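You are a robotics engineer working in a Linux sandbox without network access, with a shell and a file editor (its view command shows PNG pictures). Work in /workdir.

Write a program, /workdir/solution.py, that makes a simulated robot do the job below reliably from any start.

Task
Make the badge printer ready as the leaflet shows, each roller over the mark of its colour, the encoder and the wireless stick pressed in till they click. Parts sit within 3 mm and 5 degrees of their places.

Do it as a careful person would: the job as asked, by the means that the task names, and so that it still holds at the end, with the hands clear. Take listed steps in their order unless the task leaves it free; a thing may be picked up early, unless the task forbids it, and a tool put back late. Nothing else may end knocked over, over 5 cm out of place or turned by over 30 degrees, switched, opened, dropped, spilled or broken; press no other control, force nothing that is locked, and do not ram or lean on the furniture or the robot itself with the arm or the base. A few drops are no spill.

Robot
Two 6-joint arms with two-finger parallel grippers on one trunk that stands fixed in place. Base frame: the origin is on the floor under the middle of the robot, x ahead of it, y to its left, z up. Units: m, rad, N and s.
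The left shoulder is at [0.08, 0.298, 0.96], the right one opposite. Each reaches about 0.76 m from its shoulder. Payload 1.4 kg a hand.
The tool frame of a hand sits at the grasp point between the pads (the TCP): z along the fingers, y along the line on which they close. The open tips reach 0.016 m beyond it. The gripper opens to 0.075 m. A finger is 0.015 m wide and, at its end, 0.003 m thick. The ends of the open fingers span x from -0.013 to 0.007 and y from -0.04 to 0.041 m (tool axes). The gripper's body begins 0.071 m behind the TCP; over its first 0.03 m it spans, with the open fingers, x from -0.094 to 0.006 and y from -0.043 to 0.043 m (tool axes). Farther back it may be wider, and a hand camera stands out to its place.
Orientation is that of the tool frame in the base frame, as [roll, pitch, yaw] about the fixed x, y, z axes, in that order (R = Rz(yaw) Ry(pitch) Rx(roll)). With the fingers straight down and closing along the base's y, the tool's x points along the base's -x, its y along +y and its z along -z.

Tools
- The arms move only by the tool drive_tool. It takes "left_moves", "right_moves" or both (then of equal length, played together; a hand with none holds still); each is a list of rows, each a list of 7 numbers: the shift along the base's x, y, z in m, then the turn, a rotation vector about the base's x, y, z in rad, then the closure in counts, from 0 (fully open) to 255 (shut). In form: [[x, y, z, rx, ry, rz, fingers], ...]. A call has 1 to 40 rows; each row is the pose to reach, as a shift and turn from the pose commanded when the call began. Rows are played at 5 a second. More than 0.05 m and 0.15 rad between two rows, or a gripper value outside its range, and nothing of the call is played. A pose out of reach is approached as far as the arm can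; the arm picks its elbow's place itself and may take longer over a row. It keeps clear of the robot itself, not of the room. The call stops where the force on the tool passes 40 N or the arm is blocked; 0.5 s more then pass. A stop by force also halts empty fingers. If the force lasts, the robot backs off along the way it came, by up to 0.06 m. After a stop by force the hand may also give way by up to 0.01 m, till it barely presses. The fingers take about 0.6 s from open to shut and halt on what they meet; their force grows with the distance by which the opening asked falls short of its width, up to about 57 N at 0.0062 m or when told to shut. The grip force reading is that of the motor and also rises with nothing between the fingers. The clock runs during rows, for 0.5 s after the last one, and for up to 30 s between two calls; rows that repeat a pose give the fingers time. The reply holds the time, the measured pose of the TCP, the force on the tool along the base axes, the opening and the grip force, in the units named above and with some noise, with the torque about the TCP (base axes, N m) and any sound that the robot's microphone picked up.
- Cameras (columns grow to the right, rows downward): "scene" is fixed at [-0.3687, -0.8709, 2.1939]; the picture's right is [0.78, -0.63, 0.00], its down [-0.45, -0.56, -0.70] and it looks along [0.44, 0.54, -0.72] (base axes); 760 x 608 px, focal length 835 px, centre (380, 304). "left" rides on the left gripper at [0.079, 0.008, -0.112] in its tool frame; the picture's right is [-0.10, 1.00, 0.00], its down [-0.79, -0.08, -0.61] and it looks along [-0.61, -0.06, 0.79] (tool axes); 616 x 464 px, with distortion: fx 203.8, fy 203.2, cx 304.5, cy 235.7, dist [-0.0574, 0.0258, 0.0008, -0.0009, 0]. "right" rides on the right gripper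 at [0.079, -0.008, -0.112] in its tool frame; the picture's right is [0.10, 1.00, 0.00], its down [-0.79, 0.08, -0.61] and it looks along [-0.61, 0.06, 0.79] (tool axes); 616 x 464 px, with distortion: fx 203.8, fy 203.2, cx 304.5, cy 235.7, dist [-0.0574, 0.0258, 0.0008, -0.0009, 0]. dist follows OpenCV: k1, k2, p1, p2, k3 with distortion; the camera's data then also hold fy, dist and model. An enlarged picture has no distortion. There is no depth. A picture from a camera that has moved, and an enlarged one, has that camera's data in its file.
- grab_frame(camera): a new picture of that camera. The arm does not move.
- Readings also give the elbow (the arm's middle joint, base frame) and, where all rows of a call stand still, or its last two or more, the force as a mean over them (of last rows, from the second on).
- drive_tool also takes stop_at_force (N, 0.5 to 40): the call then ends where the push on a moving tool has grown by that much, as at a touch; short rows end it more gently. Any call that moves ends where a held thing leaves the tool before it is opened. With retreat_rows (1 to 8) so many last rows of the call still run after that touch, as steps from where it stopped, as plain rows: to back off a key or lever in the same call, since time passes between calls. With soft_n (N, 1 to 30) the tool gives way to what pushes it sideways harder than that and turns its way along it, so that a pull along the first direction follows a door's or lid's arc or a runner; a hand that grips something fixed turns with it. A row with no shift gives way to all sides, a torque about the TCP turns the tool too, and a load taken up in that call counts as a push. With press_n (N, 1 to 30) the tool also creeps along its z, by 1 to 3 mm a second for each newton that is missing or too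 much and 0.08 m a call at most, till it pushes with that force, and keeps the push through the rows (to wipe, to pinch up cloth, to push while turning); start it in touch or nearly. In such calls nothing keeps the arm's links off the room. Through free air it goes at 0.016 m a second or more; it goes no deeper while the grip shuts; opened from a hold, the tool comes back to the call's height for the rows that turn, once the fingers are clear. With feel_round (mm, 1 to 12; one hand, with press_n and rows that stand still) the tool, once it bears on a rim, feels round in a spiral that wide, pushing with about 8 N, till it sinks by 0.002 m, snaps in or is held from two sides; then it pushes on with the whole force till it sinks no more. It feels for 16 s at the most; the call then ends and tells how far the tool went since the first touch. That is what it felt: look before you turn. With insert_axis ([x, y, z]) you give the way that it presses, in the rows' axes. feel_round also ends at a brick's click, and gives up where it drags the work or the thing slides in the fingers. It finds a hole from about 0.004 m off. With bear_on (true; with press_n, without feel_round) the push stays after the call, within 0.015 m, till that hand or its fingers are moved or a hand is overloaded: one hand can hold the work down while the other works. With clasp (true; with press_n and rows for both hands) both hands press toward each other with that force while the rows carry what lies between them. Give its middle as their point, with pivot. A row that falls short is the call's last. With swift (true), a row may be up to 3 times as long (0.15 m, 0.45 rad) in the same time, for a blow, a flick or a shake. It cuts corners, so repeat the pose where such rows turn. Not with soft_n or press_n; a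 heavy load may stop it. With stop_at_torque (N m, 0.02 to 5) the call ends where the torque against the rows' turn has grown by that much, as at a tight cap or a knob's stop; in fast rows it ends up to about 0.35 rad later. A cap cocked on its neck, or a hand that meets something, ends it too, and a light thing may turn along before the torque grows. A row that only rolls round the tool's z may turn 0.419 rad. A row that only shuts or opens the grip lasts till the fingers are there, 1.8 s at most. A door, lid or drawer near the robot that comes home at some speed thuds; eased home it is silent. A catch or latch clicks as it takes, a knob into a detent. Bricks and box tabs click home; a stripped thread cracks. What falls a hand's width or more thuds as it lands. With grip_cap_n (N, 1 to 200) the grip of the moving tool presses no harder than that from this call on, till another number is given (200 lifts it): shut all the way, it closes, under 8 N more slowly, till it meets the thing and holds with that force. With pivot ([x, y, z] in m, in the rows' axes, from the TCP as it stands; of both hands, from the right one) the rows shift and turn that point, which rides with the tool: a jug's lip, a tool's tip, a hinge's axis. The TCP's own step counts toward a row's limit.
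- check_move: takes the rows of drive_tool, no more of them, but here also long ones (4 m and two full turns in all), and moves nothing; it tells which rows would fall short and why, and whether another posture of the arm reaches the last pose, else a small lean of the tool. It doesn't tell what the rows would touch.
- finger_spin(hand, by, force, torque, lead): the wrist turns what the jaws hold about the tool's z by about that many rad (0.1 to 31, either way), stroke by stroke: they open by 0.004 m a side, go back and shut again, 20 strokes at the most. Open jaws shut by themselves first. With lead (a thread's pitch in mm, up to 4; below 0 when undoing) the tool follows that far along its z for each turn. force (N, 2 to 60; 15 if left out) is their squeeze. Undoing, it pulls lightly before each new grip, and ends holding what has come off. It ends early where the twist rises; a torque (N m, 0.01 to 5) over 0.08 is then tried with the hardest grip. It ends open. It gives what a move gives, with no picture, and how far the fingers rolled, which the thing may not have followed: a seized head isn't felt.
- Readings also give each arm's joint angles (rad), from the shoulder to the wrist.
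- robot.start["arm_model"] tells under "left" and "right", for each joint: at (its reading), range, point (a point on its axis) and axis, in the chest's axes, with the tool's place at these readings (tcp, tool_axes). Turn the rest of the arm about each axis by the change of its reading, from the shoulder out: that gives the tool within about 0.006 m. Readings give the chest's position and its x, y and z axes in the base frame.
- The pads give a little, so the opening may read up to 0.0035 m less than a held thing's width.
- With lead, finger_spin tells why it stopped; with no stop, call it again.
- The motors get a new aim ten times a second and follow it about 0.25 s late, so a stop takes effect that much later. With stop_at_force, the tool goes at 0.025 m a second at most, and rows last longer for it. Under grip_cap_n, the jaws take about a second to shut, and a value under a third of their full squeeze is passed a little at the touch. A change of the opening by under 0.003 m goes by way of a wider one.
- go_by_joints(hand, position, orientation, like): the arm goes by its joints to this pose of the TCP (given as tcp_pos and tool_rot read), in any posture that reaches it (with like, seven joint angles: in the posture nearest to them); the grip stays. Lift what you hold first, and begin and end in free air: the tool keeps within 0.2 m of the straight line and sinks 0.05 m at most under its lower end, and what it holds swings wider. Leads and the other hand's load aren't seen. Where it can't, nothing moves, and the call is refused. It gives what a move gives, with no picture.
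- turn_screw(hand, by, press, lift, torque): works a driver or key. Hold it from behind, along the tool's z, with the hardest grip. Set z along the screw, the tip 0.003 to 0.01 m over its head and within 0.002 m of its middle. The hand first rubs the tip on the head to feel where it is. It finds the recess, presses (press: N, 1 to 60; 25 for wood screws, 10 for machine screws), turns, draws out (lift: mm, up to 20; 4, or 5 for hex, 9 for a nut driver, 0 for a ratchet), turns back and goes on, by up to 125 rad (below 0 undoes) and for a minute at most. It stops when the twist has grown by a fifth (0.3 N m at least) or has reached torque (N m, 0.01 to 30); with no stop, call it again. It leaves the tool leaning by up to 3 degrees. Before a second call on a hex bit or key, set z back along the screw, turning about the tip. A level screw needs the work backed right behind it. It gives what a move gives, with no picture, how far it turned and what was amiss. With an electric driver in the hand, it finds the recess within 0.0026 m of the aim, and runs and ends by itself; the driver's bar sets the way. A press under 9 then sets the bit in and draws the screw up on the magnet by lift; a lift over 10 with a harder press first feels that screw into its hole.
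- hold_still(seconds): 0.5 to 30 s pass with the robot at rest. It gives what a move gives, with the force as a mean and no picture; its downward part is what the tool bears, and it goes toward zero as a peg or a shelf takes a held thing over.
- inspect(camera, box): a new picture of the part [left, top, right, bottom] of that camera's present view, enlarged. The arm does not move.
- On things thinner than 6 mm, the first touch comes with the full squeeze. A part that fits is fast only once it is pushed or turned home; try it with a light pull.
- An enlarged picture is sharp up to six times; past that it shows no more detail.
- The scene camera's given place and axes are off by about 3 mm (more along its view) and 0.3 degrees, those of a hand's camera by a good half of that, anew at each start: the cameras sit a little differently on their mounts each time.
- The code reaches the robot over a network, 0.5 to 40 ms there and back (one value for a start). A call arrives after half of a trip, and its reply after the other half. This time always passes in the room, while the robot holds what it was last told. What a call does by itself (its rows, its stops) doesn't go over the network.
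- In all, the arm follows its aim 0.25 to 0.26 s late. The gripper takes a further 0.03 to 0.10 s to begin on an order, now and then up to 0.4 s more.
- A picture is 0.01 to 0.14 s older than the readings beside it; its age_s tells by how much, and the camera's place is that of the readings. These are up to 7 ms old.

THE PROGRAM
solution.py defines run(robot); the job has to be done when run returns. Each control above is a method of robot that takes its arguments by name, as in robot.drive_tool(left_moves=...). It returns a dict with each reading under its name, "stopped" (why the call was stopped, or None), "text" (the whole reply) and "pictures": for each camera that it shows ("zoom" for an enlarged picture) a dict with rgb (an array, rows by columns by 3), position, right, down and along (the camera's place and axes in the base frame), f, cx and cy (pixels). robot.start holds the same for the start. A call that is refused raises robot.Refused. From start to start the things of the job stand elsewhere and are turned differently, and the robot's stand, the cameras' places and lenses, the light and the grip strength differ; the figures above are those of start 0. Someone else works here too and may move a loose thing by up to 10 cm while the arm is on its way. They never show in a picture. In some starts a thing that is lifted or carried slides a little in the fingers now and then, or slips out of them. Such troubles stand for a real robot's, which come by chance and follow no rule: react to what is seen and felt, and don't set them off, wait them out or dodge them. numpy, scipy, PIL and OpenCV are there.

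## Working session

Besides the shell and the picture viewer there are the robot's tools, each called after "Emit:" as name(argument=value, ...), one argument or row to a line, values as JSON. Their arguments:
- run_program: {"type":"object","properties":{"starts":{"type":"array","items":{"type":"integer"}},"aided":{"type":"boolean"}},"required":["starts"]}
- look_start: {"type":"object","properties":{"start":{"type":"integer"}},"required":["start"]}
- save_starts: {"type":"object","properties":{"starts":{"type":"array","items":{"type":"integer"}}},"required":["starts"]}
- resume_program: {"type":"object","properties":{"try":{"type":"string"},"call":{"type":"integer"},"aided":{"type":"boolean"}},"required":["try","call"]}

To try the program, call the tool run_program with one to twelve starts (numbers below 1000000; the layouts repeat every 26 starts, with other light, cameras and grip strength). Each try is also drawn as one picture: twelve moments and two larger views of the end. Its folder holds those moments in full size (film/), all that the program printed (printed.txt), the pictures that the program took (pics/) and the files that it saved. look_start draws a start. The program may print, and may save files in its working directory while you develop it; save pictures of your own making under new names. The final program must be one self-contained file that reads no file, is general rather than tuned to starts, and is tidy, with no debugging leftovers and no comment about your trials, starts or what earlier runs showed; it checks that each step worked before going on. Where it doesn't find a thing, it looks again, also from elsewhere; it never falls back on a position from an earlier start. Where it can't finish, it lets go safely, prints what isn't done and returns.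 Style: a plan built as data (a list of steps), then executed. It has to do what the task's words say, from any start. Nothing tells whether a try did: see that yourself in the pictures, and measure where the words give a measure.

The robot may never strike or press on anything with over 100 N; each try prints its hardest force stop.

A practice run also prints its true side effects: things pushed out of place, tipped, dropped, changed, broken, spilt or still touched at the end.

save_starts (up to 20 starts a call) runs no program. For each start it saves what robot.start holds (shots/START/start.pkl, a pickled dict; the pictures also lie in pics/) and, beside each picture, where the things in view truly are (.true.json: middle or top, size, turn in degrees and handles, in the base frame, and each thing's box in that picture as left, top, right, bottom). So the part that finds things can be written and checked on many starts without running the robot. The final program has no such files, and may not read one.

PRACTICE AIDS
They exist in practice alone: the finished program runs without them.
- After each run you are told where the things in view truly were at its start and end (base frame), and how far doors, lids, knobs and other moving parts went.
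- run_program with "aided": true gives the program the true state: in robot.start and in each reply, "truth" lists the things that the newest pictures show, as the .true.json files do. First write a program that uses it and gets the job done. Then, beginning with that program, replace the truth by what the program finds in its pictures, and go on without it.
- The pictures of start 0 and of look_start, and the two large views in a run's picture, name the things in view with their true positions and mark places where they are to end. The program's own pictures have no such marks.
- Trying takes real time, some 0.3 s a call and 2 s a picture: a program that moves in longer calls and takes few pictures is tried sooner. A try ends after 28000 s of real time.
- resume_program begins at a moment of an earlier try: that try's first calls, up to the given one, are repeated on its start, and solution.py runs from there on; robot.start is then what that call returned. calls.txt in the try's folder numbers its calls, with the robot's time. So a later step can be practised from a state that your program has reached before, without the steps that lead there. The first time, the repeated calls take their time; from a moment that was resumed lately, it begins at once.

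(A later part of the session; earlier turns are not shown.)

```bash
cd /workdir/dev; cat src/c_vision.py
```

```text
# ---------------------------------------------------------------- fitting shapes to pictures

def tint(colours):
    """The hue and saturation of colours, whatever their brightness."""
    logs = np.log(colours + np.float32(6))
    return logs - logs.mean(-1, keepdims=True)


PAINT_TINTS = np.nan_to_num(tint(PAINT_RGB * 110))


def likeness(tints, paints, lenience=1.0):
    """How well tints suit paints, from 0 to 1; gloss and shade may weaken a tint."""
    wanted = PAINT_TINTS[paints]
    size = norm(wanted, axis=-1)
    share = np.clip(np.sum(tints * wanted, -1) / (size ** 2 + 1e-6), 0.5, 1.25)
    return 1 / (1 + (norm(tints - share[..., None] * wanted, axis=-1) / (0.26 + 0.1 * size) / lenience) ** 4)


def table_tint(rgb):
    """The commonest tint in the brighter half of a picture."""
    colours = cv2.blur(rgb, (5, 5))[::6, ::6].reshape(-1, 3).astype(np.float32)
    tints = tint(colours[colours.sum(1) >= np.median(colours.sum(1))])
    best = np.median(tints, 0)
    for width in (0.1, 0.05, 0.03):
        best = np.average(tints, 0, np.exp(-0.5 * np.sum((tints - best) ** 2, 1) / width ** 2) + 1e-9)
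    return best


class View:
    """A picture without distortion, the pose of its camera, and the tint that grey has in it."""

    def __init__(self, picture, pose=None, grey=None):
        self.rgb = picture["rgb"]
        self.grey = table_tint(self.rgb) if grey is None else grey
        self.f = picture["f"]
        self.centre = np.array([picture["cx"], picture["cy"]]) - 0.5
        self.size = np.array(self.rgb.shape[1::-1])
        self.pose = camera_pose(picture) if pose is None else pose
        self.soft = cv2.GaussianBlur(self.rgb.astype(np.float32), (0, 0), 0.6)

    def project(self, points):
        """Pixels and depths of points."""
        local = (points - self.pose[:3, 3]) @ self.pose[:3, :3]
        depth = local[..., 2]
        return self.f * local[..., :2] / np.maximum(depth, 1e-4)[..., None] + self.centre, depth

    def rays(self, pixels):
        return unit(np.c_[(pixels - self.centre) / self.f, np.ones(len(pixels))]) @ self.pose[:3, :3].T

    def holds(self, pixels, margin=0):
        return np.all((pixels > margin) & (pixels < self.size - 1 - margin), -1)

    def sample(self, pixels):
        grid = pixels.reshape(len(pixels), -1, 2).astype(np.float32)
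        colours = cv2.remap(self.soft, grid, None, cv2.INTER_LINEAR, borderMode=cv2.BORDER_REPLICATE)
        return colours.reshape(pixels.shape[:-1] + (3,))


def camera_pose(picture):
    u, _, v = np.linalg.svd(np.array([picture["right"], picture["down"], picture["along"]]).T)
    return frame(picture["position"], u @ v)


class Strokes:
    """The short pieces of a shape's edges that a view should show."""

    def __init__(self, view, shape, pose, others=(), length=14.0, most=700):
        self.view = view
        eye = view.pose[:3, 3]
        e = shape.edges
        a, b = carry(pose, e[:, :3]), carry(pose, e[:, 3:6])
        n1, n2 = e[:, 6:9] @ pose[:3, :3].T, e[:, 9:12] @ pose[:3, :3].T
        facing1, facing2 = np.sum(n1 * (eye - a), 1) > 0, np.sum(n2 * (eye - a), 1) > 0
        contour = facing1 != facing2
        (pa, da), (pb, db) = view.project(a), view.project(b)
        keep = contour | (facing1 & facing2 & (e[:, 12] == 0) & (e[:, 13] < 0.7 * MM))
        keep &= (np.minimum(da, db) > 0.02) & (view.holds(pa) | view.holds(pb))
        keep &= norm(pb - pa, axis=1) > 1.5
        keep = np.flatnonzero(keep)
        pixels = norm(pb - pa, axis=1)[keep]
        length = max(length, pixels.sum() / (2 * most))
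        counts = np.maximum(np.round(pixels / length), 1).astype(int)
        index = np.repeat(keep, counts)
        parts = np.repeat(counts, counts)
        share = (np.arange(len(index)) - np.repeat(np.cumsum(counts) - counts, counts) + 0.5) / parts
        points = a[index] + share[:, None] * (b - a)[index]
        tangent = unit((pb - pa)[index])
        normal = np.c_[-tangent[:, 1], tangent[:, 0]]
        at = view.project(points)[0]
        rays = view.rays(np.r_[at, at + 0.4 * normal, at - 0.4 * normal])
        distance, face, paint = (x.reshape((3, len(at)) + x.shape[1:])
                                 for x in cast([(shape, pose), *others], eye, rays))
        own = norm(points - eye, axis=1)
        slack = 0.3 * MM + 4 * own / view.f
        seam = (paint[1] == paint[2]) & (np.sum(face[1] * face[2], 1) > 0.93)
        seam &= np.abs(np.minimum(distance[1], 9) - np.minimum(distance[2], 9)) < slack
        shown = (distance[0] > own - 0.3 * MM) & ~seam & view.holds(at, 3)

        sides = n1[index] + n2[index]
        outward = unit(np.cross((b - a)[index], points - eye))
        outward *= np.sign(np.sum(outward * sides, 1))[:, None]
        rounding = np.where(contour[index, None], outward - sides, unit(sides) - sides)
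        points = points + rounding * (e[index, 13] * (e[index, 12] == 0))[:, None]
        shade = 0.55 + 0.45 * np.clip(face[..., 2], 0, 1)
        colour = PAINT_RGB[paint] * shade[..., None]
        step = np.nan_to_num((colour[1] - colour[2]) / (colour[1] + colour[2]).mean(1, keepdims=True))

        self.points, self.tangent, self.normal = points[shown], tangent[shown], normal[shown]
        self.step = step[shown]
        self.paints, self.known = paint[1:, shown], np.isfinite(distance[1:, shown])
        self.length = (norm(pb - pa, axis=1)[index] / parts)[shown]
        self.weight = np.clip(self.length / length, 0.2, 1.0)
        self.at, depth = view.project(self.points)
        # How each stroke moves in the picture for a nudge of the shape in its own axes.
        rows = np.zeros((len(depth), 2, 3))
        rows[:, 0, 0] = rows[:, 1, 1] = view.f
        rows[:, :, 2] = view.centre - self.at
        rows = rows / depth[:, None, None] @ view.pose[:3, :3].T @ pose[:3, :3]
        local = carry(inv(pose), self.points)
        self.flow = np.concatenate([rows, np.cross(local[:, None], rows)], 2)
        self.slopes = np.einsum("nk,nkj->nj", self.normal, self.flow)

    def edges(self, reach, keep=5):
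        """Offsets and strengths (0 to 1) of the best edges across each stroke."""
        if not len(self.at):
            return np.zeros((2, 0, keep))
        across = np.arange(-reach - 2, reach + 3)
        along = np.linspace(-0.42, 0.42, 7) * self.length[:, None]
        grid = (self.at[:, None, None] + across[None, :, None, None] * self.normal[:, None, None]
                + along[:, None, :, None] * self.tangent[:, None, None])
        profile = self.view.sample(grid).mean(2)
        change = profile[:, 2:] - profile[:, :-2]
        size = norm(change, axis=2) + 1e-6
        left, middle, right = size[:, :-2], size[:, 1:-1], size[:, 2:]
        peak = (middle > left) & (middle >= right)
        place = across[2:-2] + 0.5 * (left - right) / np.minimum(left - 2 * middle + right, -1e-6)
        contrast = middle / (profile[:, 2:-2].mean(2) + 25)
        agreement = np.einsum("nkc,nc->nk", change[:, 1:-1], unit(self.step)) / middle
        trust = np.clip(norm(self.step, axis=1) / 0.5, 0, 0.92)[:, None]
        strength = peak * contrast ** 2 / (contrast ** 2 + 0.07 ** 2)
        strength *= 1 - trust + trust * np.clip((agreement - 0.1) / 0.65, 0, 1)
        tints = np.pad(tint(profile) - self.view.grey, ((0, 0), (1, 1), (0, 0)), "edge")
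        for side, paints, known in zip((tints[:, 6:], tints[:, :-6]), self.paints, self.known):
            strength[known] *= 0.15 + 0.85 * likeness(side[known], paints[known, None])
        best = np.argsort(-strength, 1)[:, :keep]
        return np.take_along_axis(np.where(peak, place, 0), best, 1), np.take_along_axis(strength, best, 1)


class Fit:
    """A fitted pose, what the pictures tell about it, and the share of edges that were seen."""

    def __init__(self, pose, information=None, quality=0.0, count=0.0):
        self.pose, self.quality, self.count = pose, quality, count
        self.information = np.zeros((6, 6)) if information is None else information


def settle(steps, slopes, weight, places, strengths, mean, precision, widths):
    """Improves several guesses of a nudge at once, pulling strokes onto the nearest edges."""
    for width in widths:
        miss = places - (steps @ slopes.T)[:, :, None]
        likely = strengths * np.exp(-0.5 * (miss / width) ** 2)
        total = likely.sum(2) + 0.12
        pull = weight / total / max(width, 0.8) ** 2
        share = likely.sum(2) * pull
        information = np.einsum("hn,ni,nj->hij", share, slopes, slopes, optimize=True)
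        push = ((likely * places).sum(2) * pull) @ slopes + 4 * precision @ mean
        steps = np.linalg.solve(information + 4 * precision, push[..., None])[..., 0]
    away = steps - mean
    score = np.log(total / 0.12) @ weight - 2 * np.einsum("hi,ij,hj->h", away, precision, away)
    return steps, score, information, np.minimum(likely.sum(2), 1)


def align(views, shape, prior, covariance, others=(), start=None, rounds=3, guesses=1500):
    """Fits a shape to the edges in some views, from a prior pose with its covariance."""
    random = np.random.default_rng(0)
    covariance = covariance + spread(0.01, 0.002)
    precision = inv(covariance)
    root = np.linalg.cholesky(covariance)
    fit = Fit(prior if start is None else start)
    for left in range(rounds - 1, -1, -1):
        strokes = [Strokes(view, shape, fit.pose, others) for view in views]
        slopes = np.concatenate([s.slopes for s in strokes])
        weight = np.concatenate([s.weight for s in strokes])
        if len(slopes) < 6:
            return Fit(fit.pose)
        scale = (0.12, 0.4, 1.0)[min(left, 2)]
        scatter = scale * np.percentile(norm(slopes @ root, axis=1), 75)
        reach = int(np.clip(3 * scatter + 3, 4, 45))
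        places, strengths = np.concatenate([s.edges(reach, 4 + reach // 8) for s in strokes], 1)
        steps = np.zeros((1, 6))
        width = np.clip(scatter / 3, 1.2, 5.0)
        if left and scatter > 1.0:
            bins = np.arange(-reach, reach + 1)
            table = (strengths[:, None] * np.exp(-0.5 * ((places[:, None] - bins[:, None]) / width) ** 2)).max(2)
            tried = random.normal(size=(guesses, 6)) @ root.T * scale
            cells = np.clip(np.round(tried @ slopes.T).astype(int) + reach, 0, 2 * reach)
            order = np.argsort(-table[np.arange(len(slopes)), cells] @ weight)
            steps = np.r_[steps, tried[order[:15]]]
        widths = np.r_[np.geomspace(width, 0.8, 6), 0.8]
        steps, score, information, seen = settle(
            steps, slopes, weight, places, strengths, offset(fit.pose, prior), precision, widths)
        best = score.argmax()
        fit = Fit(fit.pose @ nudge(steps[best]), information[best] / 4,
                  seen[best] @ weight / weight.sum(), seen[best] @ weight)
    return fit
```

```bash
cd /workdir/dev; cat src/d_things.py src/g_find.py
```

```text
# ---------------------------------------------------------------- the things of the job
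# All measures in mm. The printer's x points away from its front, its y to the catcher's end.
# A part has the printer's axes when it is in place; its origin is the middle of its bottom.

DECK = 62
HOPPER_Y, CATCHER_Y, ROLLER_Y, SOCKET_X = -131, 130, 26, -48


def tray(half_x, half_y, height, wall, floor, paint):
    return ([box(half_x, half_y, (0, floor), paint)]
            + [box(x, half_y, (0, height), paint) for x in both((half_x - wall, half_x))]
            + [box(half_x, y, (0, height), paint) for y in both((half_y - wall, half_y))])


def bearings(half_y, notch_y, foot, floor, top, paint):
    """Two walls, each with two bevelled notches for the rollers' axles."""
    a, b, bevel = notch_y - 3.5, notch_y + 3.5, top - 4.1
    middle = [(-a, foot), (a, foot), (a, bevel), (a - 2.9, top), (2.9 - a, top), (-a, bevel)]
    end = np.array([(b, foot), (half_y, foot), (half_y, top), (b + 2.9, top), (b, bevel)])
    return [solid for x in both((30.5, 37.1)) for solid in
            [Solid(outline, 0, x, paint) for outline in (middle, end, end * (-1, 1))]
            + [box(x, y, (foot, floor), paint) for y in both((a, b))]]


def printer_solids():
    solids = [box(66, 188, (5.6, 56.7), "beige", fillet=6), box(62, 184, (56.7, DECK), "deck", fillet=1.5)]
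    solids += [box(26, y, (DECK, DECK + 0.2), paint) for y, paint in zip(both((20, 32)), ("red", "blue"))]
    solids += rim(0, 0, 43.7, 73.6, 2.7, (DECK, DECK + 6.1), (1.5, 3), "black")
    solids += rim(0, 0, 15.3, 9.3, 2.1, (DECK, DECK + 7), (1.2, 2), "grey")
    solids += rim(0, HOPPER_Y, 30.5, 47, 3.2, (DECK, DECK + 9), (2, 4), "grey")
    solids += rim(0, CATCHER_Y, 30.5, 48.5, 3.1, (DECK, DECK + 7), (2, 4), "teal")
    solids += rim(SOCKET_X, CATCHER_Y, 2.6, 6.4, 3, (DECK, DECK + 9), (1, 1), "steel")
    solids += bearings(46, ROLLER_Y, DECK, DECK + 10, DECK + 23, "grey")
    lips = (DECK, DECK + 38)
    for side, y in zip((1, -1), both((56, 68.7))):
        solids += [box(29.4, y, (DECK, DECK + 27), "grey"), Solid(lip(65.4, 3.3, lips, (2.2, 5), side), 0, span(32.7), "grey")]
        solids += [Solid(lip(29.4, 3.3, lips, (2.2, 5), s), 1, y, "grey") for s in (1, -1)]
    solids += [box((-66.2, -66), (-60, 140), (16.8, 46.3), "black"), box((-66.35, -66), (-24, 29), (22.5, 41), "olive")]
    return solids + [box((-66.2, -66), (-93.9 - 9 * k, -90.1 - 9 * k), (19.7, 43.7), "black") for k in range(8)]


def roller_solids(radius, paint, axle=(0, 0)):
    return [rod(0, axle, radius, 28, paint), rod(0, axle, 3, 38, "steel", 8)]


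def stick_solids(z=0):
    return [box(4.5, 9, (z + 9, z + 38), "orange", fillet=1), box(2.25, 6, (z, z + 9), "steel")]


def cassette_solids():
    ribbon = [((-9.5, 9.5), "cyan")] + [(y, "yellow") for y in both((9.5, 28.5))] + [(y, "pink") for y in both((28.5, 36))]
    return (tray(29, 65, 28, 2.5, 1.5, "black") + [box(25.2, y, (1.5, 2), paint) for y, paint in ribbon]
            + [rod(0, (y, 15), 12, 26.5, "purple") for y in (48, -48)])


def hopper_solids():
    return ([box(30, 46.4, (0, 3), "slate")] + [box(30, y, (0, 52), "slate") for y in both((44.4, 46.4))]
            + [box(x, y, (0, 52), "slate") for x in both((28, 30)) for y in both((15.3, 46.4))])


def holds(axis, width, xs, ys, zs, cost=0.0, banks=(0,)):
    """Places where the pads may meet a part, closing along its x (0) or y (1); the first cost least."""
    return [(np.array([x, y, z]) * MM, axis, width * MM, bank * DEG,
             cost + 0.15 * (xs.index(x) + ys.index(y) + zs.index(z)) + abs(bank) / 6)
            for x in xs for y in ys for z in zs for bank in banks]


def face(half_x, half_y, z, *paints, y=0):
    """A level rectangle by which a thing can be spotted."""
    return np.array([0, y, z]) * MM, np.array([half_x, half_y]) * MM, paints


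class Thing:
    """Something in the room: its shape and, once it has been seen, its pose and how sure that sighting was.

    A holder is looked for together with the parts that it holds."""

    def __init__(self, name, solids, faces, load=(), load_solids=()):
        self.name, self.shape, self.sought = name, Shape(solids), Shape([*solids, *load_solids])
        self.block = Shape([box(*zip(self.shape.low / MM, self.shape.high / MM), "table")])
        self.outline = self.block.edges[:, :3]
        self.rests = [(flat(0, 0, TABLE - self.shape.low[2]), faces)]
        self.load = {part: frame(np.array(place) * MM) for part, place in load}
        self.pose = self.first_pose = None
        self.merit = 0.0

    def correct(self, step):
        if self.pose is not None:
            self.pose = self.pose @ nudge(step)


class Part(Thing):
    """A thing to be fitted to another, and its weight (N).

    It meets its guides at some height over its seat, which catch it from some distance,
    it may be let go at some heights, and it may take some force to click."""

    def __init__(self, name, solids, top, weight, base, place, guide, catch, grips, drops=(0,), click=0):
        super().__init__(name, solids, [top])
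        self.weight, self.base, self.place = weight, base, frame(np.array(place) * MM)
        self.guide, self.catch, self.drops = guide * MM, catch * MM, np.array(drops) * MM
        self.holds, self.click = grips, click

    def seat(self):
        return self.base.pose @ self.place


def make_parts(printer):
    banks = (0, 4, -4, 8, -8, 12, -12)
    hopper = Part("hopper", hopper_solids(), face(30, 46.4, 52, "slate"), 0.8, printer, (0, HOPPER_Y, DECK), 9, 2.2,
                  holds(0, 60, (0,), (31, -31), (38,), cost=0.3)
                  + holds(1, 2, (0, 15, -15), (45.4, -45.4), (40,), cost=0.5))
    return [
        Part("feed roller", roller_solids(11, "red"), face(28, 11, 0, "red"),
             0.3, printer, (0, ROLLER_Y, DECK + 13), 13, 2.4, holds(1, 22, (0, 8, -8), (0,), (0, 2))),
        Part("cleaning roller", roller_solids(8, "blue"), face(28, 8, 0, "blue"),
             0.2, printer, (0, -ROLLER_Y, DECK + 13), 13, 2.4, holds(1, 16, (0, 8, -8), (0,), (0, 2))),
        Part("encoder", [box(15, 9, (0, 20), "yellow")], face(15, 9, 20, "yellow"), 0.1, printer, (0, 0, DECK), 7, 1.3,
             holds(1, 18, (0,), (0,), (17, 19)) + holds(0, 30, (0,), (0,), (17, 19)), drops=(0, 3), click=10),
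        Part("ribbon cassette", cassette_solids(), face(29, 65, 28, "purple", "yellow", "cyan"),
             0.8, printer, (0, 0, DECK + 27), 11, 2.2,
             holds(0, 58, (0,), (0, 20, -20, 38, -38), (17,))
             + holds(1, 29, (0, 12, -12), (50.5, -50.5), (17,), cost=1.0), drops=(0, 3)),
        Part("hood", [box(43, 73, (0, 62), "teal"), box(7, 28, (59, 80), "black", fillet=3)], face(43, 73, 62, "teal"),
             1.6, printer, (0, 0, DECK), 38, 2.2,
             holds(1, 56, (0,), (0,), (72,)) + holds(0, 14, (0,), (0, 12, -12), (72,))),
        hopper,
        Part("card stack", [box(27, 43, (0, 20), "white")], face(27, 43, 20, "white"), 1.2, hopper, (0, 0, 3), 49, 1.1,
             holds(0, 54, (0,), (0, 5, -5, 10, -10, 28, -28), (15.5,), banks=banks), drops=(19, 24, 30, 36, 42)),
        Part("card weight", [box(26, 41, (0, 8), "gold"), box(5, 14, (6, 20), "gold", fillet=1.5)], face(26, 41, 8, "gold"),
             2.9, hopper, (0, 0, 23), 29, 1.8,
             holds(1, 28, (0,), (0,), (17.5,)) + holds(0, 10, (0,), (0,), (17.5,)), drops=(0, 6, 12)),
        Part("hopper lid", [box(27.5, 43.9, (0, 6), "teal"), box(30, 46.4, (6, 8.5), "teal"),
                            box(5, 18, (6.5, 23), "black", fillet=2)], face(30, 46.4, 8.5, "teal"),
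             0.5, hopper, (0, 0, 46), 6, 1.1, holds(1, 36, (0,), (0,), (18,)) + holds(0, 10, (0,), (0,), (18,))),
        Part("catcher", tray(30, 48, 28, 2.6, 2.5, "beige"), face(30, 48, 28, "beige"),
             0.4, printer, (0, CATCHER_Y, DECK), 7, 2.2,
             holds(0, 60, (0,), (0, 18, -18, 34, -34), (19,))
             + holds(1, 2.6, (0, 15, -15), (46.7, -46.7), (19,), cost=0.5)
             + holds(0, 2.6, (28.7, -28.7), (0, 18, -18, 32, -32), (19,), cost=0.5)),
        Part("wireless stick", stick_solids(), face(4.5, 9, 38, "orange"), 0.1, printer, (SOCKET_X, CATCHER_Y, DECK), 9, 1.3,
             holds(1, 18, (0,), (0,), (28, 33)) + holds(0, 9, (0,), (0,), (28, 33)), click=17),
    ]


def make_fixtures():
    return [
        Thing("printer", printer_solids(), [face(26, 6, DECK, "red", y=ROLLER_Y), face(26, 6, DECK, "blue", y=-ROLLER_Y)]),
        Thing("leaflet", [Solid([(-96, 0), (-92, 0), (60, 263), (56, 265)], 1, span(210), "white")], []),
        Thing("roller rest", [box(42, 46, (0, 4), "wood")] + bearings(44, 24, 4, 14, 24, "wood"),
              [face(28, 11, 17, "red", y=-24), face(28, 8, 17, "blue", y=24), face(42, 46, 4, "wood")],
              [("feed roller", (0, -24, 17)), ("cleaning roller", (0, 24, 17))],
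              roller_solids(11, "red", (-24, 17)) + roller_solids(8, "blue", (24, 17))),
        Thing("stick stand", [box(16.5, 14.3, (0, 10), "wood")] + rim(0, 0, 2.6, 6.4, 5.1, (10, 18.5), (2, 2), "wood"),
              [face(4.5, 9, 48, "orange"), face(16.5, 14.3, 10, "wood")], [("wireless stick", (0, 0, 10))], stick_solids(10)),
    ]


# ---------------------------------------------------------------- finding things

CELL, CELLS = 1.5 * MM, 440


def rectangles(view, height, half, paints, covered, count=3):
    """The likeliest poses of a level rectangle of some paints at some height, outside some shapes."""
    colours = cv2.GaussianBlur(view.soft, (0, 0), 0.9)
    tints = tint(colours) - view.grey
    like = np.max([likeness(tints, PAINT_NAMES.index(paint), 0.55) for paint in paints], 0).astype(np.float32)
    for shape, pose in covered:
        pixels, depth = view.project(carry(pose, shape.corners))
        if np.sum(depth > 0.03) > 2:
            cv2.fillConvexPoly(like, cv2.convexHull(pixels[depth > 0.03].astype(np.int32)), 0)
    like[[0, -1]] = like[:, [0, -1]] = 0
    layers = np.dstack([np.log(colours + 6), like])
    eye, along = view.pose[:3, 3], view.rays(view.size[None] / 2)[0]
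    middle = eye + along * (eye[2] - height) / max(-along[2], 0.6)
    lens = np.array([[view.f, 0, view.centre[0]], [0, view.f, view.centre[1]], [0, 0, 1]])
    grid = np.array([[CELL, 0, -CELL * CELLS / 2], [0, CELL, -CELL * CELLS / 2], [0, 0, 0], [0, 0, 1]])
    sides = np.round(np.array(half) / CELL).astype(int)
    slack, found = 3 + 2 * (sides.max() > 22), []
    for yaw in np.linspace(0, np.pi / 2, 9 + sides.max() // 5, endpoint=False):
        plane = flat(*middle[:2], height, yaw) @ grid
        top = cv2.warpPerspective(layers, lens @ (inv(view.pose) @ plane)[:3], (CELLS, CELLS),
                                  flags=cv2.INTER_LINEAR | cv2.WARP_INVERSE_MAP, borderMode=cv2.BORDER_REPLICATE)
        across, down = (cv2.transform(cv2.Sobel(top, -1, *order) ** 2, np.array([[1.0, 1, 1, 0]])) for order in ((1, 0), (0, 1)))
        upright = cv2.dilate(across / (across + 8 * down + 0.12), np.ones((1, slack)))
        level = cv2.dilate(down / (down + 8 * across + 0.12), np.ones((slack, 1)))
        for quarter, (a, b) in enumerate((sides, sides[::-1])):
            walls, floors = cv2.blur(upright, (1, 2 * b - 1)) + 0.1, cv2.blur(level, (2 * a - 1, 1)) + 0.1
            score = np.roll(walls, a, 1) * np.roll(walls, -a, 1) * np.roll(floors, b, 0) * np.roll(floors, -b, 0)
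            score = np.sqrt(score) * cv2.blur(top[..., 3], (2 * a - 1, 2 * b - 1)) ** 2
            for _ in range(count):
                _, best, _, (u, v) = cv2.minMaxLoc(score)
                cv2.circle(score, (u, v), int(min(a, b)), 0, -1)
                found.append((best, flat(*(plane @ (u, v, 1))[:3], yaw + quarter * np.pi / 2)))
    chosen = []
    for score, pose in sorted(found, key=lambda option: -option[0]):
        steps = [offset(other, pose) for _, other in chosen]
        if score > 0.08 and all(norm(step[:2]) > min(half) or abs(np.sin(step[5])) > 0.5 for step in steps):
            chosen.append((score, pose))
            if len(chosen) == count:
                break
    return chosen


def guesses(view, thing, rests, covered):
    """Poses at which a thing may lie in a view, each with its promise from 0 to 1."""
    for rest, faces in rests:
        for place, half, paints in faces:
            for score, pose in rectangles(view, rest[2, 3] + place[2], half, paints, covered):
                for flip in (np.eye(4), HALF_TURN)[:1 + (norm(place[:2]) > 0 or len(faces) > 2)]:
                    yield min(score / 0.55, 1) ** 0.4, pose @ flip @ frame(-place, rest[:3, :3])
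```

```bash
cd /workdir/dev; cat src/e_motion.py src/f_plan.py
```

```text
# ---------------------------------------------------------------- what is known, and how well

JITTER = spread(0.15, 0.08)


class Belief:
    """The doubts about the arms' errors and about the things' poses, as one covariance."""

    def __init__(self):
        self.covariance, self.slots = np.zeros((0, 0)), {}

    def renew(self, member, covariance):
        """Gives a member a doubt of its own, unrelated to the others."""
        if member not in self.slots:
            size = len(self.covariance)
            self.slots[member] = np.arange(size, size + len(covariance))
            self.covariance = np.pad(self.covariance, (0, len(covariance)))
        self.fade(member, 0.0, covariance)

    def fade(self, member, keep, covariance):
        """Keeps a share of a member's last unknowns, and adds new doubt to them."""
        slots = self.slots[member][-len(covariance):]
        self.covariance[slots] *= np.reshape(keep, (-1, 1))
        self.covariance[:, slots] *= keep
        self.covariance[np.ix_(slots, slots)] += covariance

    def effects(self, arm, thing):
        """How the unknowns move a thing, in its own axes, as an arm's camera sees it."""
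        rows = np.zeros((6, len(self.covariance)))
        rows[:, self.slots[thing]] = np.eye(6)
        rows[:, self.slots[arm]] = -adjoint(inv(thing.pose)) @ arm.effects()
        return rows

    def doubt(self, arm, thing):
        rows = self.effects(arm, thing)
        return rows @ self.covariance @ rows.T + JITTER

    def learn(self, arm, thing, fit):
        """Takes in a fit that began from the present pose and doubt of a thing."""
        doubt = self.doubt(arm, thing)
        gain = self.covariance @ self.effects(arm, thing).T @ inv(doubt)
        self.covariance -= gain @ (doubt - inv(inv(doubt) + fit.information)) @ gain.T
        self.covariance = (self.covariance + self.covariance.T) / 2
        seen, noise = inv(arm.tool) @ fit.pose, JITTER @ inv(doubt) @ offset(thing.pose, fit.pose)
        for rest in (0, noise):
            step = gain @ (offset(thing.pose, arm.tool @ seen) - rest)
            for member, slots in self.slots.items():
                member.correct(step[slots])


# ---------------------------------------------------------------- moving an arm

# Each joint sticks until its aim leads by some angle, and its link has some play against its motor.
STICKING = np.array([0.48, 1.55, 0.95, 0.75, 0.85, 0.9]) * DEG
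PLAY = np.array([0.13, 0.06, 0.06, 0.07, 0.12, 0.08]) * DEG
SCATTER = np.array([0.1, 0.2, 0.22, 0.16, 0.14, 0.16]) * DEG
LEAST_STEP = 0.1 * DEG
STIFFNESS = np.array([80.0, 80, 80, 11, 11, 11])
FOLDED = np.array([50, 0, 100, 68, 0, 0]) * DEG
LEFT_OVER = spread(0.9, 0.22)
GRIP_FORCE = 30


def directions(steps):
    """The way that each joint goes in each step; a run too short to be made counts as standing still."""
    runs = np.cumsum(np.diff(steps >= 0, axis=0, prepend=True), axis=0)
    totals = np.array([np.bincount(run, step)[run] for run, step in zip(runs.T, steps.T)]).T
    return np.sign(totals) * (np.abs(totals) > LEAST_STEP)


class Trouble(Exception):
    """A step did not come off; what is in the hand is still there."""


class Lost(Trouble):
    """A part is neither in the hand nor where it should be."""

    def __init__(self, part, why):
        super().__init__(why)
        self.part = part


class Arm:
    """An arm with its camera. Joint angles are those of the links, short of their constant errors."""

    def __init__(self, robot, name, belief):
        self.robot, self.name, self.side, self.belief = robot, name, SIDES[name], belief
        self.shoulder = frame(SHOULDER * (1, self.side, 1))
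        self.aim = self.reading(robot.start)
        self.motors = postures(self.side, self.aim)
        self.lens, self.grey = robot.start["pictures"][name], None
        self.mount = inv(self.aim) @ camera_pose(self.lens)
        self.sticking, self.sag = STICKING.copy(), np.zeros(6)
        self.gap = self.opening = self.grip = FULL_GAP
        self.held = self.hold = self.hold_doubt = self.lack = None
        self.heard = ""
        # Six errors each: the shoulder's pose, the joints' zeros, what is left at the tool, the links' play.
        self.errors = np.zeros(24)
        belief.renew(self, np.diag(np.r_[np.diag(spread(4, 0.5)), np.full(6, 2 * DEG) ** 2, np.diag(LEFT_OVER), PLAY ** 2]))
        self.correct(0)

    def reading(self, reply):
        return frame(reply[self.name + "_tcp_pos"], from_angles(reply[self.name + "_tool_rot"]))

    def correct(self, step):
        self.errors += step
        self.root = self.shoulder @ nudge(self.errors[:6]) @ inv(self.shoulder)
        self.joints = self.motors + self.errors[18:]
        self.tool = self.frames(self.joints)[-1]
        if self.held:
            self.held.pose = self.tool @ self.hold

    def frames(self, joints):
        frames = [self.root @ pose for pose in links(self.side, joints + self.errors[6:12])]
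        return frames[:6] + [frames[6] @ nudge(self.errors[12:18])]

    def joints_for(self, tools):
        return postures(self.side, inv(self.root) @ tools @ inv(nudge(self.errors[12:18]))) - self.errors[6:12]

    def effects(self):
        frames = self.frames(self.joints)
        return np.c_[adjoint(self.shoulder), twists(frames), adjoint(frames[-1]), twists(frames)]

    def take_in(self, reply, brisk=False):
        """Follows the readings. The further the arm has gone, the less is known about its small errors."""
        motors = postures(self.side, self.reading(reply))
        keep = np.repeat([np.exp(-norm(motors - self.motors) / (60 * DEG)), 0.0 if brisk else 0.65], 6)
        self.errors[12:] *= keep
        self.belief.fade(self, keep, np.diag((1 - keep ** 2) * np.r_[np.diag(LEFT_OVER), PLAY ** 2]))
        self.motors, self.gap = motors, max(reply[self.name + "_finger_gap"], 0.0)
        self.heard += reply["text"]
        self.correct(0)

    # -- seeing

    def body(self):
        return [(fingers(round(self.gap / MM)), self.tool), (HAND_BODY, self.tool)]

    def picture(self, box):
        picture = self.robot.inspect(camera=self.name, box=[int(v) for v in box])["pictures"]["zoom"]
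        return View(picture, self.tool @ self.mount, self.grey)

    def picture_of(self, points, margin=12):
        """An enlarged picture that holds some points."""
        local = carry(inv(self.tool @ self.mount), points)
        slopes = local[:, :2] / np.maximum(local[:, 2:], 0.03)
        pixels = slopes * self.lens["f"] + (self.lens["cx"], self.lens["cy"])
        size = np.array(self.lens["rgb"].shape[1::-1])
        low, high = np.clip([pixels.min(0) - margin, pixels.max(0) + margin], 0.1 * size, 0.9 * size)
        half = max(np.max((high - low) / size), 0.18) * size / 2
        middle = np.clip((low + high) / 2, half, size - half)
        return self.picture([*(middle - half), *(middle + half)])

    def find_fingers(self):
        """Finds out how the camera sits on the hand."""
        shape = fingers(round(self.gap / MM))
        view = self.picture_of(carry(self.tool, shape.corners[shape.corners[:, 2] > -0.02]), 25)
        fit = align([view], shape, self.tool, 2 * spread(1.7, 0.05), [(HAND_BODY, self.tool)])
        if fit.quality > 0.25:
            self.mount = inv(fit.pose) @ self.tool @ self.mount

    # -- keeping clear

    def room(self, joints, gap, obstacles, load=None, least=0.0):
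        """For some postures, the share of their wanted room that the hand, its load and the forearm have."""
        frames, balls = self.frames(joints), hand_balls(round(gap / MM))
        if load is not None:
            balls = np.r_[balls, np.c_[load, np.zeros((len(load), 2))]]
        forearm = np.array([(0, 0, FOREARM * share, 0.036, 0.015) for share in (0.4, 0.6, 0.8, 1)])
        points = np.concatenate([carry_each(frames[6], balls[:, :3]), carry_each(frames[2], forearm[:, :3])], -2)
        balls = np.r_[balls, forearm]
        return room(points, balls[:, 3], np.maximum(balls[:, 4], least), obstacles)

    def line(self, start, end):
        """Postures along a straight line of the tool."""
        way = np.r_[end[:3, 3] - start[:3, 3], unturn(end[:3, :3] @ start[:3, :3].T)]
        shares = np.linspace(0, 1, int(norm(way[:3]) / 0.005) + 2)
        tools = np.array([frame(start[:3, 3] + s * way[:3], turn(s * way[3:]) @ start[:3, :3]) for s in shares])
        return np.clip(self.joints_for(tools), JOINT_LOW + 2.5 * DEG, JOINT_HIGH - 2.5 * DEG)

    def travel(self, goal, obstacles):
        """Goes up, across and down to a pose of the tool, no higher than it takes to keep clear."""
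        load = carry(self.hold, self.held.outline) if self.held else None
        gap = max(self.gap, self.opening)
        points = np.r_[hand_balls(round(gap / MM))[:, :3], np.zeros((0, 3)) if load is None else load]
        routes = []
        for level, fold in [(z, 0) for z in np.arange(0.77, 0.94, 0.02)] + [(z, f) for f in (0.3, 0.6, 1) for z in (0.86, 0.92)]:
            up, down = (self.line(pose, shifted(pose, UP * max(level - carry(pose, points)[:, 2].min(), 0)))
                        for pose in (self.tool, goal))
            stops = np.array([up[-1], up[-1], down[-1], down[-1]])
            stops[1:3, 1:5] += fold * (FOLDED[1:5] - stops[1:3, 1:5])
            across = np.concatenate([np.linspace(a, b, int(norm(b - a) / 0.04) + 2) for a, b in zip(stops, stops[1:])])
            routes.append((self.room(across, gap, obstacles, load, 0.025).min(), np.r_[up, across, down[::-1]]))
            if routes[-1][0] >= 1:
                break
        share, route = max(routes, key=lambda option: option[0])
        if share < 0.1:
            raise Trouble("there is no free way")
        self.follow(route, 0.028)
        self.adapt()

    def fold(self, obstacles):
        folded = FOLDED * (self.side, 1, 1, 1, 1, 1)
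        if norm(self.joints - folded) > 0.1:
            self.travel(self.frames(folded)[-1], obstacles)

    # -- driving

    def go_to(self, pose):
        """Goes through free air to a pose as the readings give it."""
        self.robot.go_by_joints(hand=self.name, position=pose[:3, 3].tolist(), orientation=to_angles(pose))
        self.aim = pose
        self.take_in(self.robot.hold_still(seconds=0.8), brisk=True)

    def drive(self, aims, brisk=False, **options):
        """Plays aims for the motors, in as many rows and calls as that takes."""
        poses = [self.aim]
        for pose in links(self.side, np.array(aims))[-1]:
            start, way = poses[-1], offset(poses[-1], pose)
            count = int(max(norm(way[:3]) / 0.045, norm(way[3:]) / 0.12)) + 1
            poses += [start @ nudge(way * k / count) for k in range(1, count)] + [pose]
        closure = int(round(255 * (1 - self.opening / FULL_GAP)))
        poses = poses[1:]
        while poses:
            rows = np.array([[*(pose[:3, 3] - self.aim[:3, 3]), *unturn(pose[:3, :3] @ self.aim[:3, :3].T)] for pose in poses[:40]])
            rows = rows[np.maximum.accumulate(norm(rows[:, 3:], axis=1)) < 2.0]
            reply = self.robot.drive_tool(**{self.name + "_moves": [row + [closure] for row in rows.tolist()]}, **options)
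            if reply["stopped"]:
                self.aim = self.reading(reply)
                self.take_in(reply, brisk=True)
                raise Trouble("the arm was stopped: " + reply["stopped"])
            self.aim, poses = poses[len(rows) - 1], poses[len(rows):]
        self.take_in(reply, brisk)
        if self.held and self.gap < 0.5 * self.grip:
            part, self.held = self.held, None
            raise Lost(part, "it slipped out of the fingers")

    def bearing(self, joints, force):
        """The lead of the aim with which the hand's load, or else its pads, can push with some force."""
        frames = self.frames(joints)
        point = carry(frames[-1] @ self.hold, self.held.shape.middle) if self.held else carry(frames[-1], PAD)
        return twists(frames).T @ np.r_[force, np.cross(point, force)] / STIFFNESS

    def follow(self, route, pace, push=None, urge=0.0):
        """Goes along postures at some metres a row, leading each joint by its friction, and relaxes there.

        Tells by how much each joint fell short."""
        places = links(self.side, route)[-1][:, :3, 3]
        lengths = np.maximum(norm(np.diff(places, axis=0), axis=1), 0.25 * norm(np.diff(route, axis=0), axis=1))
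        marks = np.r_[0, np.cumsum(lengths + 1e-9)]
        count = int(marks[-1] / pace + 2 + 2 * (marks[-1] > 2 * pace))
        speeds = np.minimum(np.minimum(np.arange(1, count + 1) / 2, np.arange(count, 0, -1) ** 1.5 / 6), 1)
        path = np.array([np.interp(np.cumsum(speeds) / speeds.sum() * marks[-1], marks, joint) for joint in route.T]).T
        ways = directions(np.diff(path, axis=0, prepend=[self.joints]))
        motors, aims = self.motors, []
        for joints, way in zip(path, ways):
            motors = np.where(way, joints - self.errors[18:], motors)
            reach = norm((links(self.side, joints)[-1] - self.shoulder)[:2, 3])
            rest = motors + self.sag - (0, 0.6 * DEG * reach, 0, 0, 0, 0)
            if self.held:
                rest = rest + self.bearing(joints, UP * self.held.weight)
            aims.append(rest + way * (self.sticking * (1, 0.3 + 1.72 * reach, 1, 1, 1, 1) + urge))
        aims += aims[-1:] * 2
        if push is not None:
            aims += [aims[-1] + share * self.bearing(path[-1], push) for share in (0.3, 0.6, 0.85, 1, 1, 1, 0.5)]
        self.drive(aims + [rest], pace > 0.015)
        short = np.clip((motors - self.motors) * ways[-1], -0.6 * DEG, 0.6 * DEG)
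        self.lack = (short + urge * np.abs(ways[-1]), ways[-1], pace < 0.015)
        return short

    def adapt(self):
        """Learns friction and sag from the last move, which met nothing."""
        needed, way, slow = self.lack
        self.sag = np.clip(self.sag + 0.2 * needed * way, -0.6 * DEG, 0.6 * DEG)
        self.sticking = np.clip(self.sticking + 0.15 * needed * slow, 0.6 * STICKING, 1.6 * STICKING)

    def glide(self, goal):
        self.follow(self.line(self.tool, goal), 0.008)
        self.adapt()

    def motions(self, focus):
        """How each joint moves a frame on the tool, in that frame's axes."""
        return adjoint(inv(self.tool @ focus)) @ twists(self.frames(self.joints))

    def settle(self, goal, focus, measure, tries=4):
        """Brings a frame on the tool near a pose, by some measure of the miss, moving as few joints as will do."""
        urge = np.zeros(6)
        for _ in range(tries):
            miss, effects = measure @ offset(self.tool @ focus, goal), measure @ self.motions(focus)
            options = []
            for chosen in product((0, 1), repeat=6):
                used = effects * chosen
                step = np.linalg.solve(used.T @ used + np.eye(6) / (4 * DEG) ** 2, used.T @ miss)
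                if np.all(np.abs(step[np.flatnonzero(chosen)]) > LEAST_STEP):
                    options.append((np.sum((miss - used @ step) ** 2) + np.sum((used * SCATTER) ** 2), step))
            step = min(options, key=lambda option: option[0])[1]
            if norm(miss) < 1 or not step.any():
                break
            urge += 0.35 * self.follow(np.array([self.joints, self.joints + step]), 0.005, urge=urge)
            self.adapt()

    def set_fingers(self, opening):
        self.opening = opening
        self.drive([postures(self.side, self.aim)] * (3 if opening else 7), grip_cap_n=GRIP_FORCE)


# ---------------------------------------------------------------- choosing grasps

HALF_TURN = spin(2, np.pi)
LIFT = 0.035
DETOUR = 2.5
PICK_SPARES, PLACE_SPARES = (0.018, 0.012, 0.008), (0.009, 0.005, 0.003)


def awkwardness(arm, tools, lift):
    """The cost of the arm's postures at some poses of the tool, and of lifting it from there."""
    cost = np.maximum(strain(arm.joints_for(tools)), strain(arm.joints_for(frame(UP * lift) @ tools)))
    steep, camera_low = -tools[..., 2, 2], -tools[..., 2, 0]
    return np.where(steep > 0.25, cost + 1.5 * (1 - steep) + 2 * np.clip(camera_low - 0.5, 0, None), np.inf)


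class Grasps:
    """Ways to hold a part: the tool's pose in the part's axes, the width held and a cost."""

    def __init__(self, tools, widths, costs):
        self.tools, self.widths, self.costs = np.array(tools), np.array(widths), np.array(costs)

    @classmethod
    def of(cls, part):
        tilts = spin(1, np.arange(-75, 76, 5) * DEG) @ np.diag([-1.0, 1, -1, 1]) @ frame(-PAD)
        return cls(*zip(*[(tool, width, cost) for point, axis, width, bank, cost in part.holds for yaw in (0, np.pi)
                          for tool in frame(point) @ spin(2, yaw + (1 - axis) * np.pi / 2) @ spin(0, bank) @ tilts]))


class Station:
    """A pose at which an arm takes or leaves a part, and what each grasp costs there."""

    def __init__(self, arm, part, grasps, pose, obstacles, spares, lift=LIFT, cost=0.0):
        self.arm, self.grasps, self.pose, self.spares = arm, grasps, pose, spares
        self.obstacles = obstacles + [(part.shape, pose)] * (spares is PICK_SPARES)
        self.costs = cost + awkwardness(arm, pose @ grasps.tools, lift)
        self.gaps = np.zeros(len(self.costs))

    def examine(self, chosen):
        """Adds the cost of crowding to some grasps, and settles how wide their fingers open."""
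        chosen = chosen[self.gaps[chosen] == 0]
        for width in set(self.grasps.widths[chosen]):
            some = chosen[self.grasps.widths[chosen] == width]
            gaps = np.minimum(width + np.array(self.spares), FULL_GAP)
            joints = self.arm.joints_for(self.pose @ self.grasps.tools[some])
            shares = np.array([self.arm.room(joints, gap, self.obstacles) for gap in gaps])
            tried = np.where(shares > 0.25, 4 * (1 - shares) ** 2, np.inf) + 0.15 * np.arange(len(gaps))[:, None]
            self.costs[some] += tried.min(0)
            self.gaps[some] = gaps[tried.argmin(0)]


class Move:
    """One carrying of a part between two stations, with the grasp that suits both best."""

    def __init__(self, source, target, bound=np.inf):
        self.source, self.target, self.arm = source, target, source.arm
        while True:
            costs = source.grasps.costs + source.costs + target.costs
            order = np.argsort(costs)[:20]
            self.index, self.cost = order[0], costs[order[0]]
            if self.cost >= bound:
                self.cost = np.inf
                break
            if source.gaps[self.index] and target.gaps[self.index]:
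                break
            order = order[costs[order] < bound]
            source.examine(order)
            target.examine(order[np.isfinite(source.costs[order])])
        self.grasp, self.width = source.grasps.tools[self.index], source.grasps.widths[self.index]
        self.pick_gap, self.place_gap = source.gaps[self.index], target.gaps[self.index]


def best_move(sources, targets, bound=np.inf):
    best = None
    for source in sources:
        for target in targets:
            if target.arm is source.arm:
                move = Move(source, target, bound)
                if move.cost < bound:
                    best, bound = move, move.cost
    return best


def seat_stations(arms, part, grasps, obstacles):
    """The part at its seat, either way round, or a little above to be let fall into it."""
    return [Station(arm, part, grasps, shifted(part.seat() @ flip, UP * drop), obstacles, PLACE_SPARES,
                    part.guide + 0.012 - drop, 0.3 * rank)
            for rank, drop in enumerate(part.drops) for arm in arms for flip in (np.eye(4), HALF_TURN)]


def free_spots(part, things):
    """Poses on the table, among the things known to stand on it, where a part can be set down."""
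    ground = np.concatenate([carry(thing.first_pose, thing.block.corners)[:, :2] for thing in things])
    hull = cv2.convexHull(ground.astype(np.float32))
    low, high = part.shape.low, part.shape.high
    places = [(x, y) for x in np.arange(ground[:, 0].min(), ground[:, 0].max(), 0.025)
              for y in np.arange(ground[:, 1].min(), ground[:, 1].max(), 0.025)
              if cv2.pointPolygonTest(hull, (x, y), True) > 0.6 * norm(high[:2])]
    poses = np.array([flat(x, y, TABLE - low[2], yaw) for x, y in places for yaw in np.arange(8) * np.pi / 8])
    outline = np.array([(x, y, low[2] + 0.002) for x in np.linspace(low[0], high[0], 5) for y in np.linspace(low[1], high[1], 9)])
    blocks = [(thing.block, shifted(thing.pose, UP)) for thing in things if thing is not part]
    return poses[room(carry_each(poses, outline) + UP, 0.0, 0.018, blocks) >= 1]


def plan_move(part, arms, things):
    """The best move toward the seat: straight there, or to a spot on the table for a new grasp."""
    grasps = Grasps.of(part)
    obstacles = [(thing.shape, thing.pose) for thing in things if thing is not part]
    sources = [Station(arm, part, grasps, part.pose, obstacles, PICK_SPARES) for arm in arms]
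    seats = seat_stations(arms, part, grasps, obstacles)
    best = best_move(sources, seats)
    bound = best.cost if best else np.inf
    if bound < DETOUR + 0.5:
        return best
    return detour(part, grasps, sources, seats, obstacles, free_spots(part, things), bound) or best


def detour(part, grasps, sources, seats, obstacles, spots, bound):
    """The best move to one of some spots from which the part can go on to its seat."""
    def hope(stations):
        least = np.full(len(spots), np.inf)
        for arm in {station.arm for station in stations}:
            own = [station for station in stations if station.arm is arm]
            for station in own:
                station.examine(np.flatnonzero(np.isfinite(station.costs)))
            costs = grasps.costs + np.min([station.costs for station in own], 0)
            for k in np.argsort(costs)[:60]:
                if np.isfinite(costs[k]):
                    least = np.minimum(least, costs[k] + awkwardness(arm, spots @ grasps.tools[k], LIFT))
        return least

    extra = DETOUR + 0.5 * norm(spots[:, :3, 3] - part.pose[:3, 3], axis=1)
    hopes, best = extra + hope(sources) + hope(seats), None
    for n in np.argsort(hopes)[:40]:
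        if hopes[n] >= bound:
            break
        there = best_move(sources, [Station(source.arm, part, grasps, spots[n], obstacles, PLACE_SPARES)
                                    for source in sources], bound - extra[n])
        onward = there and best_move([Station(arm, part, grasps, spots[n], obstacles, PICK_SPARES)
                                      for arm in {seat.arm for seat in seats}], seats, bound - extra[n] - there.cost)
        if onward:
            best, bound = there, extra[n] + there.cost + onward.cost
    return best
```

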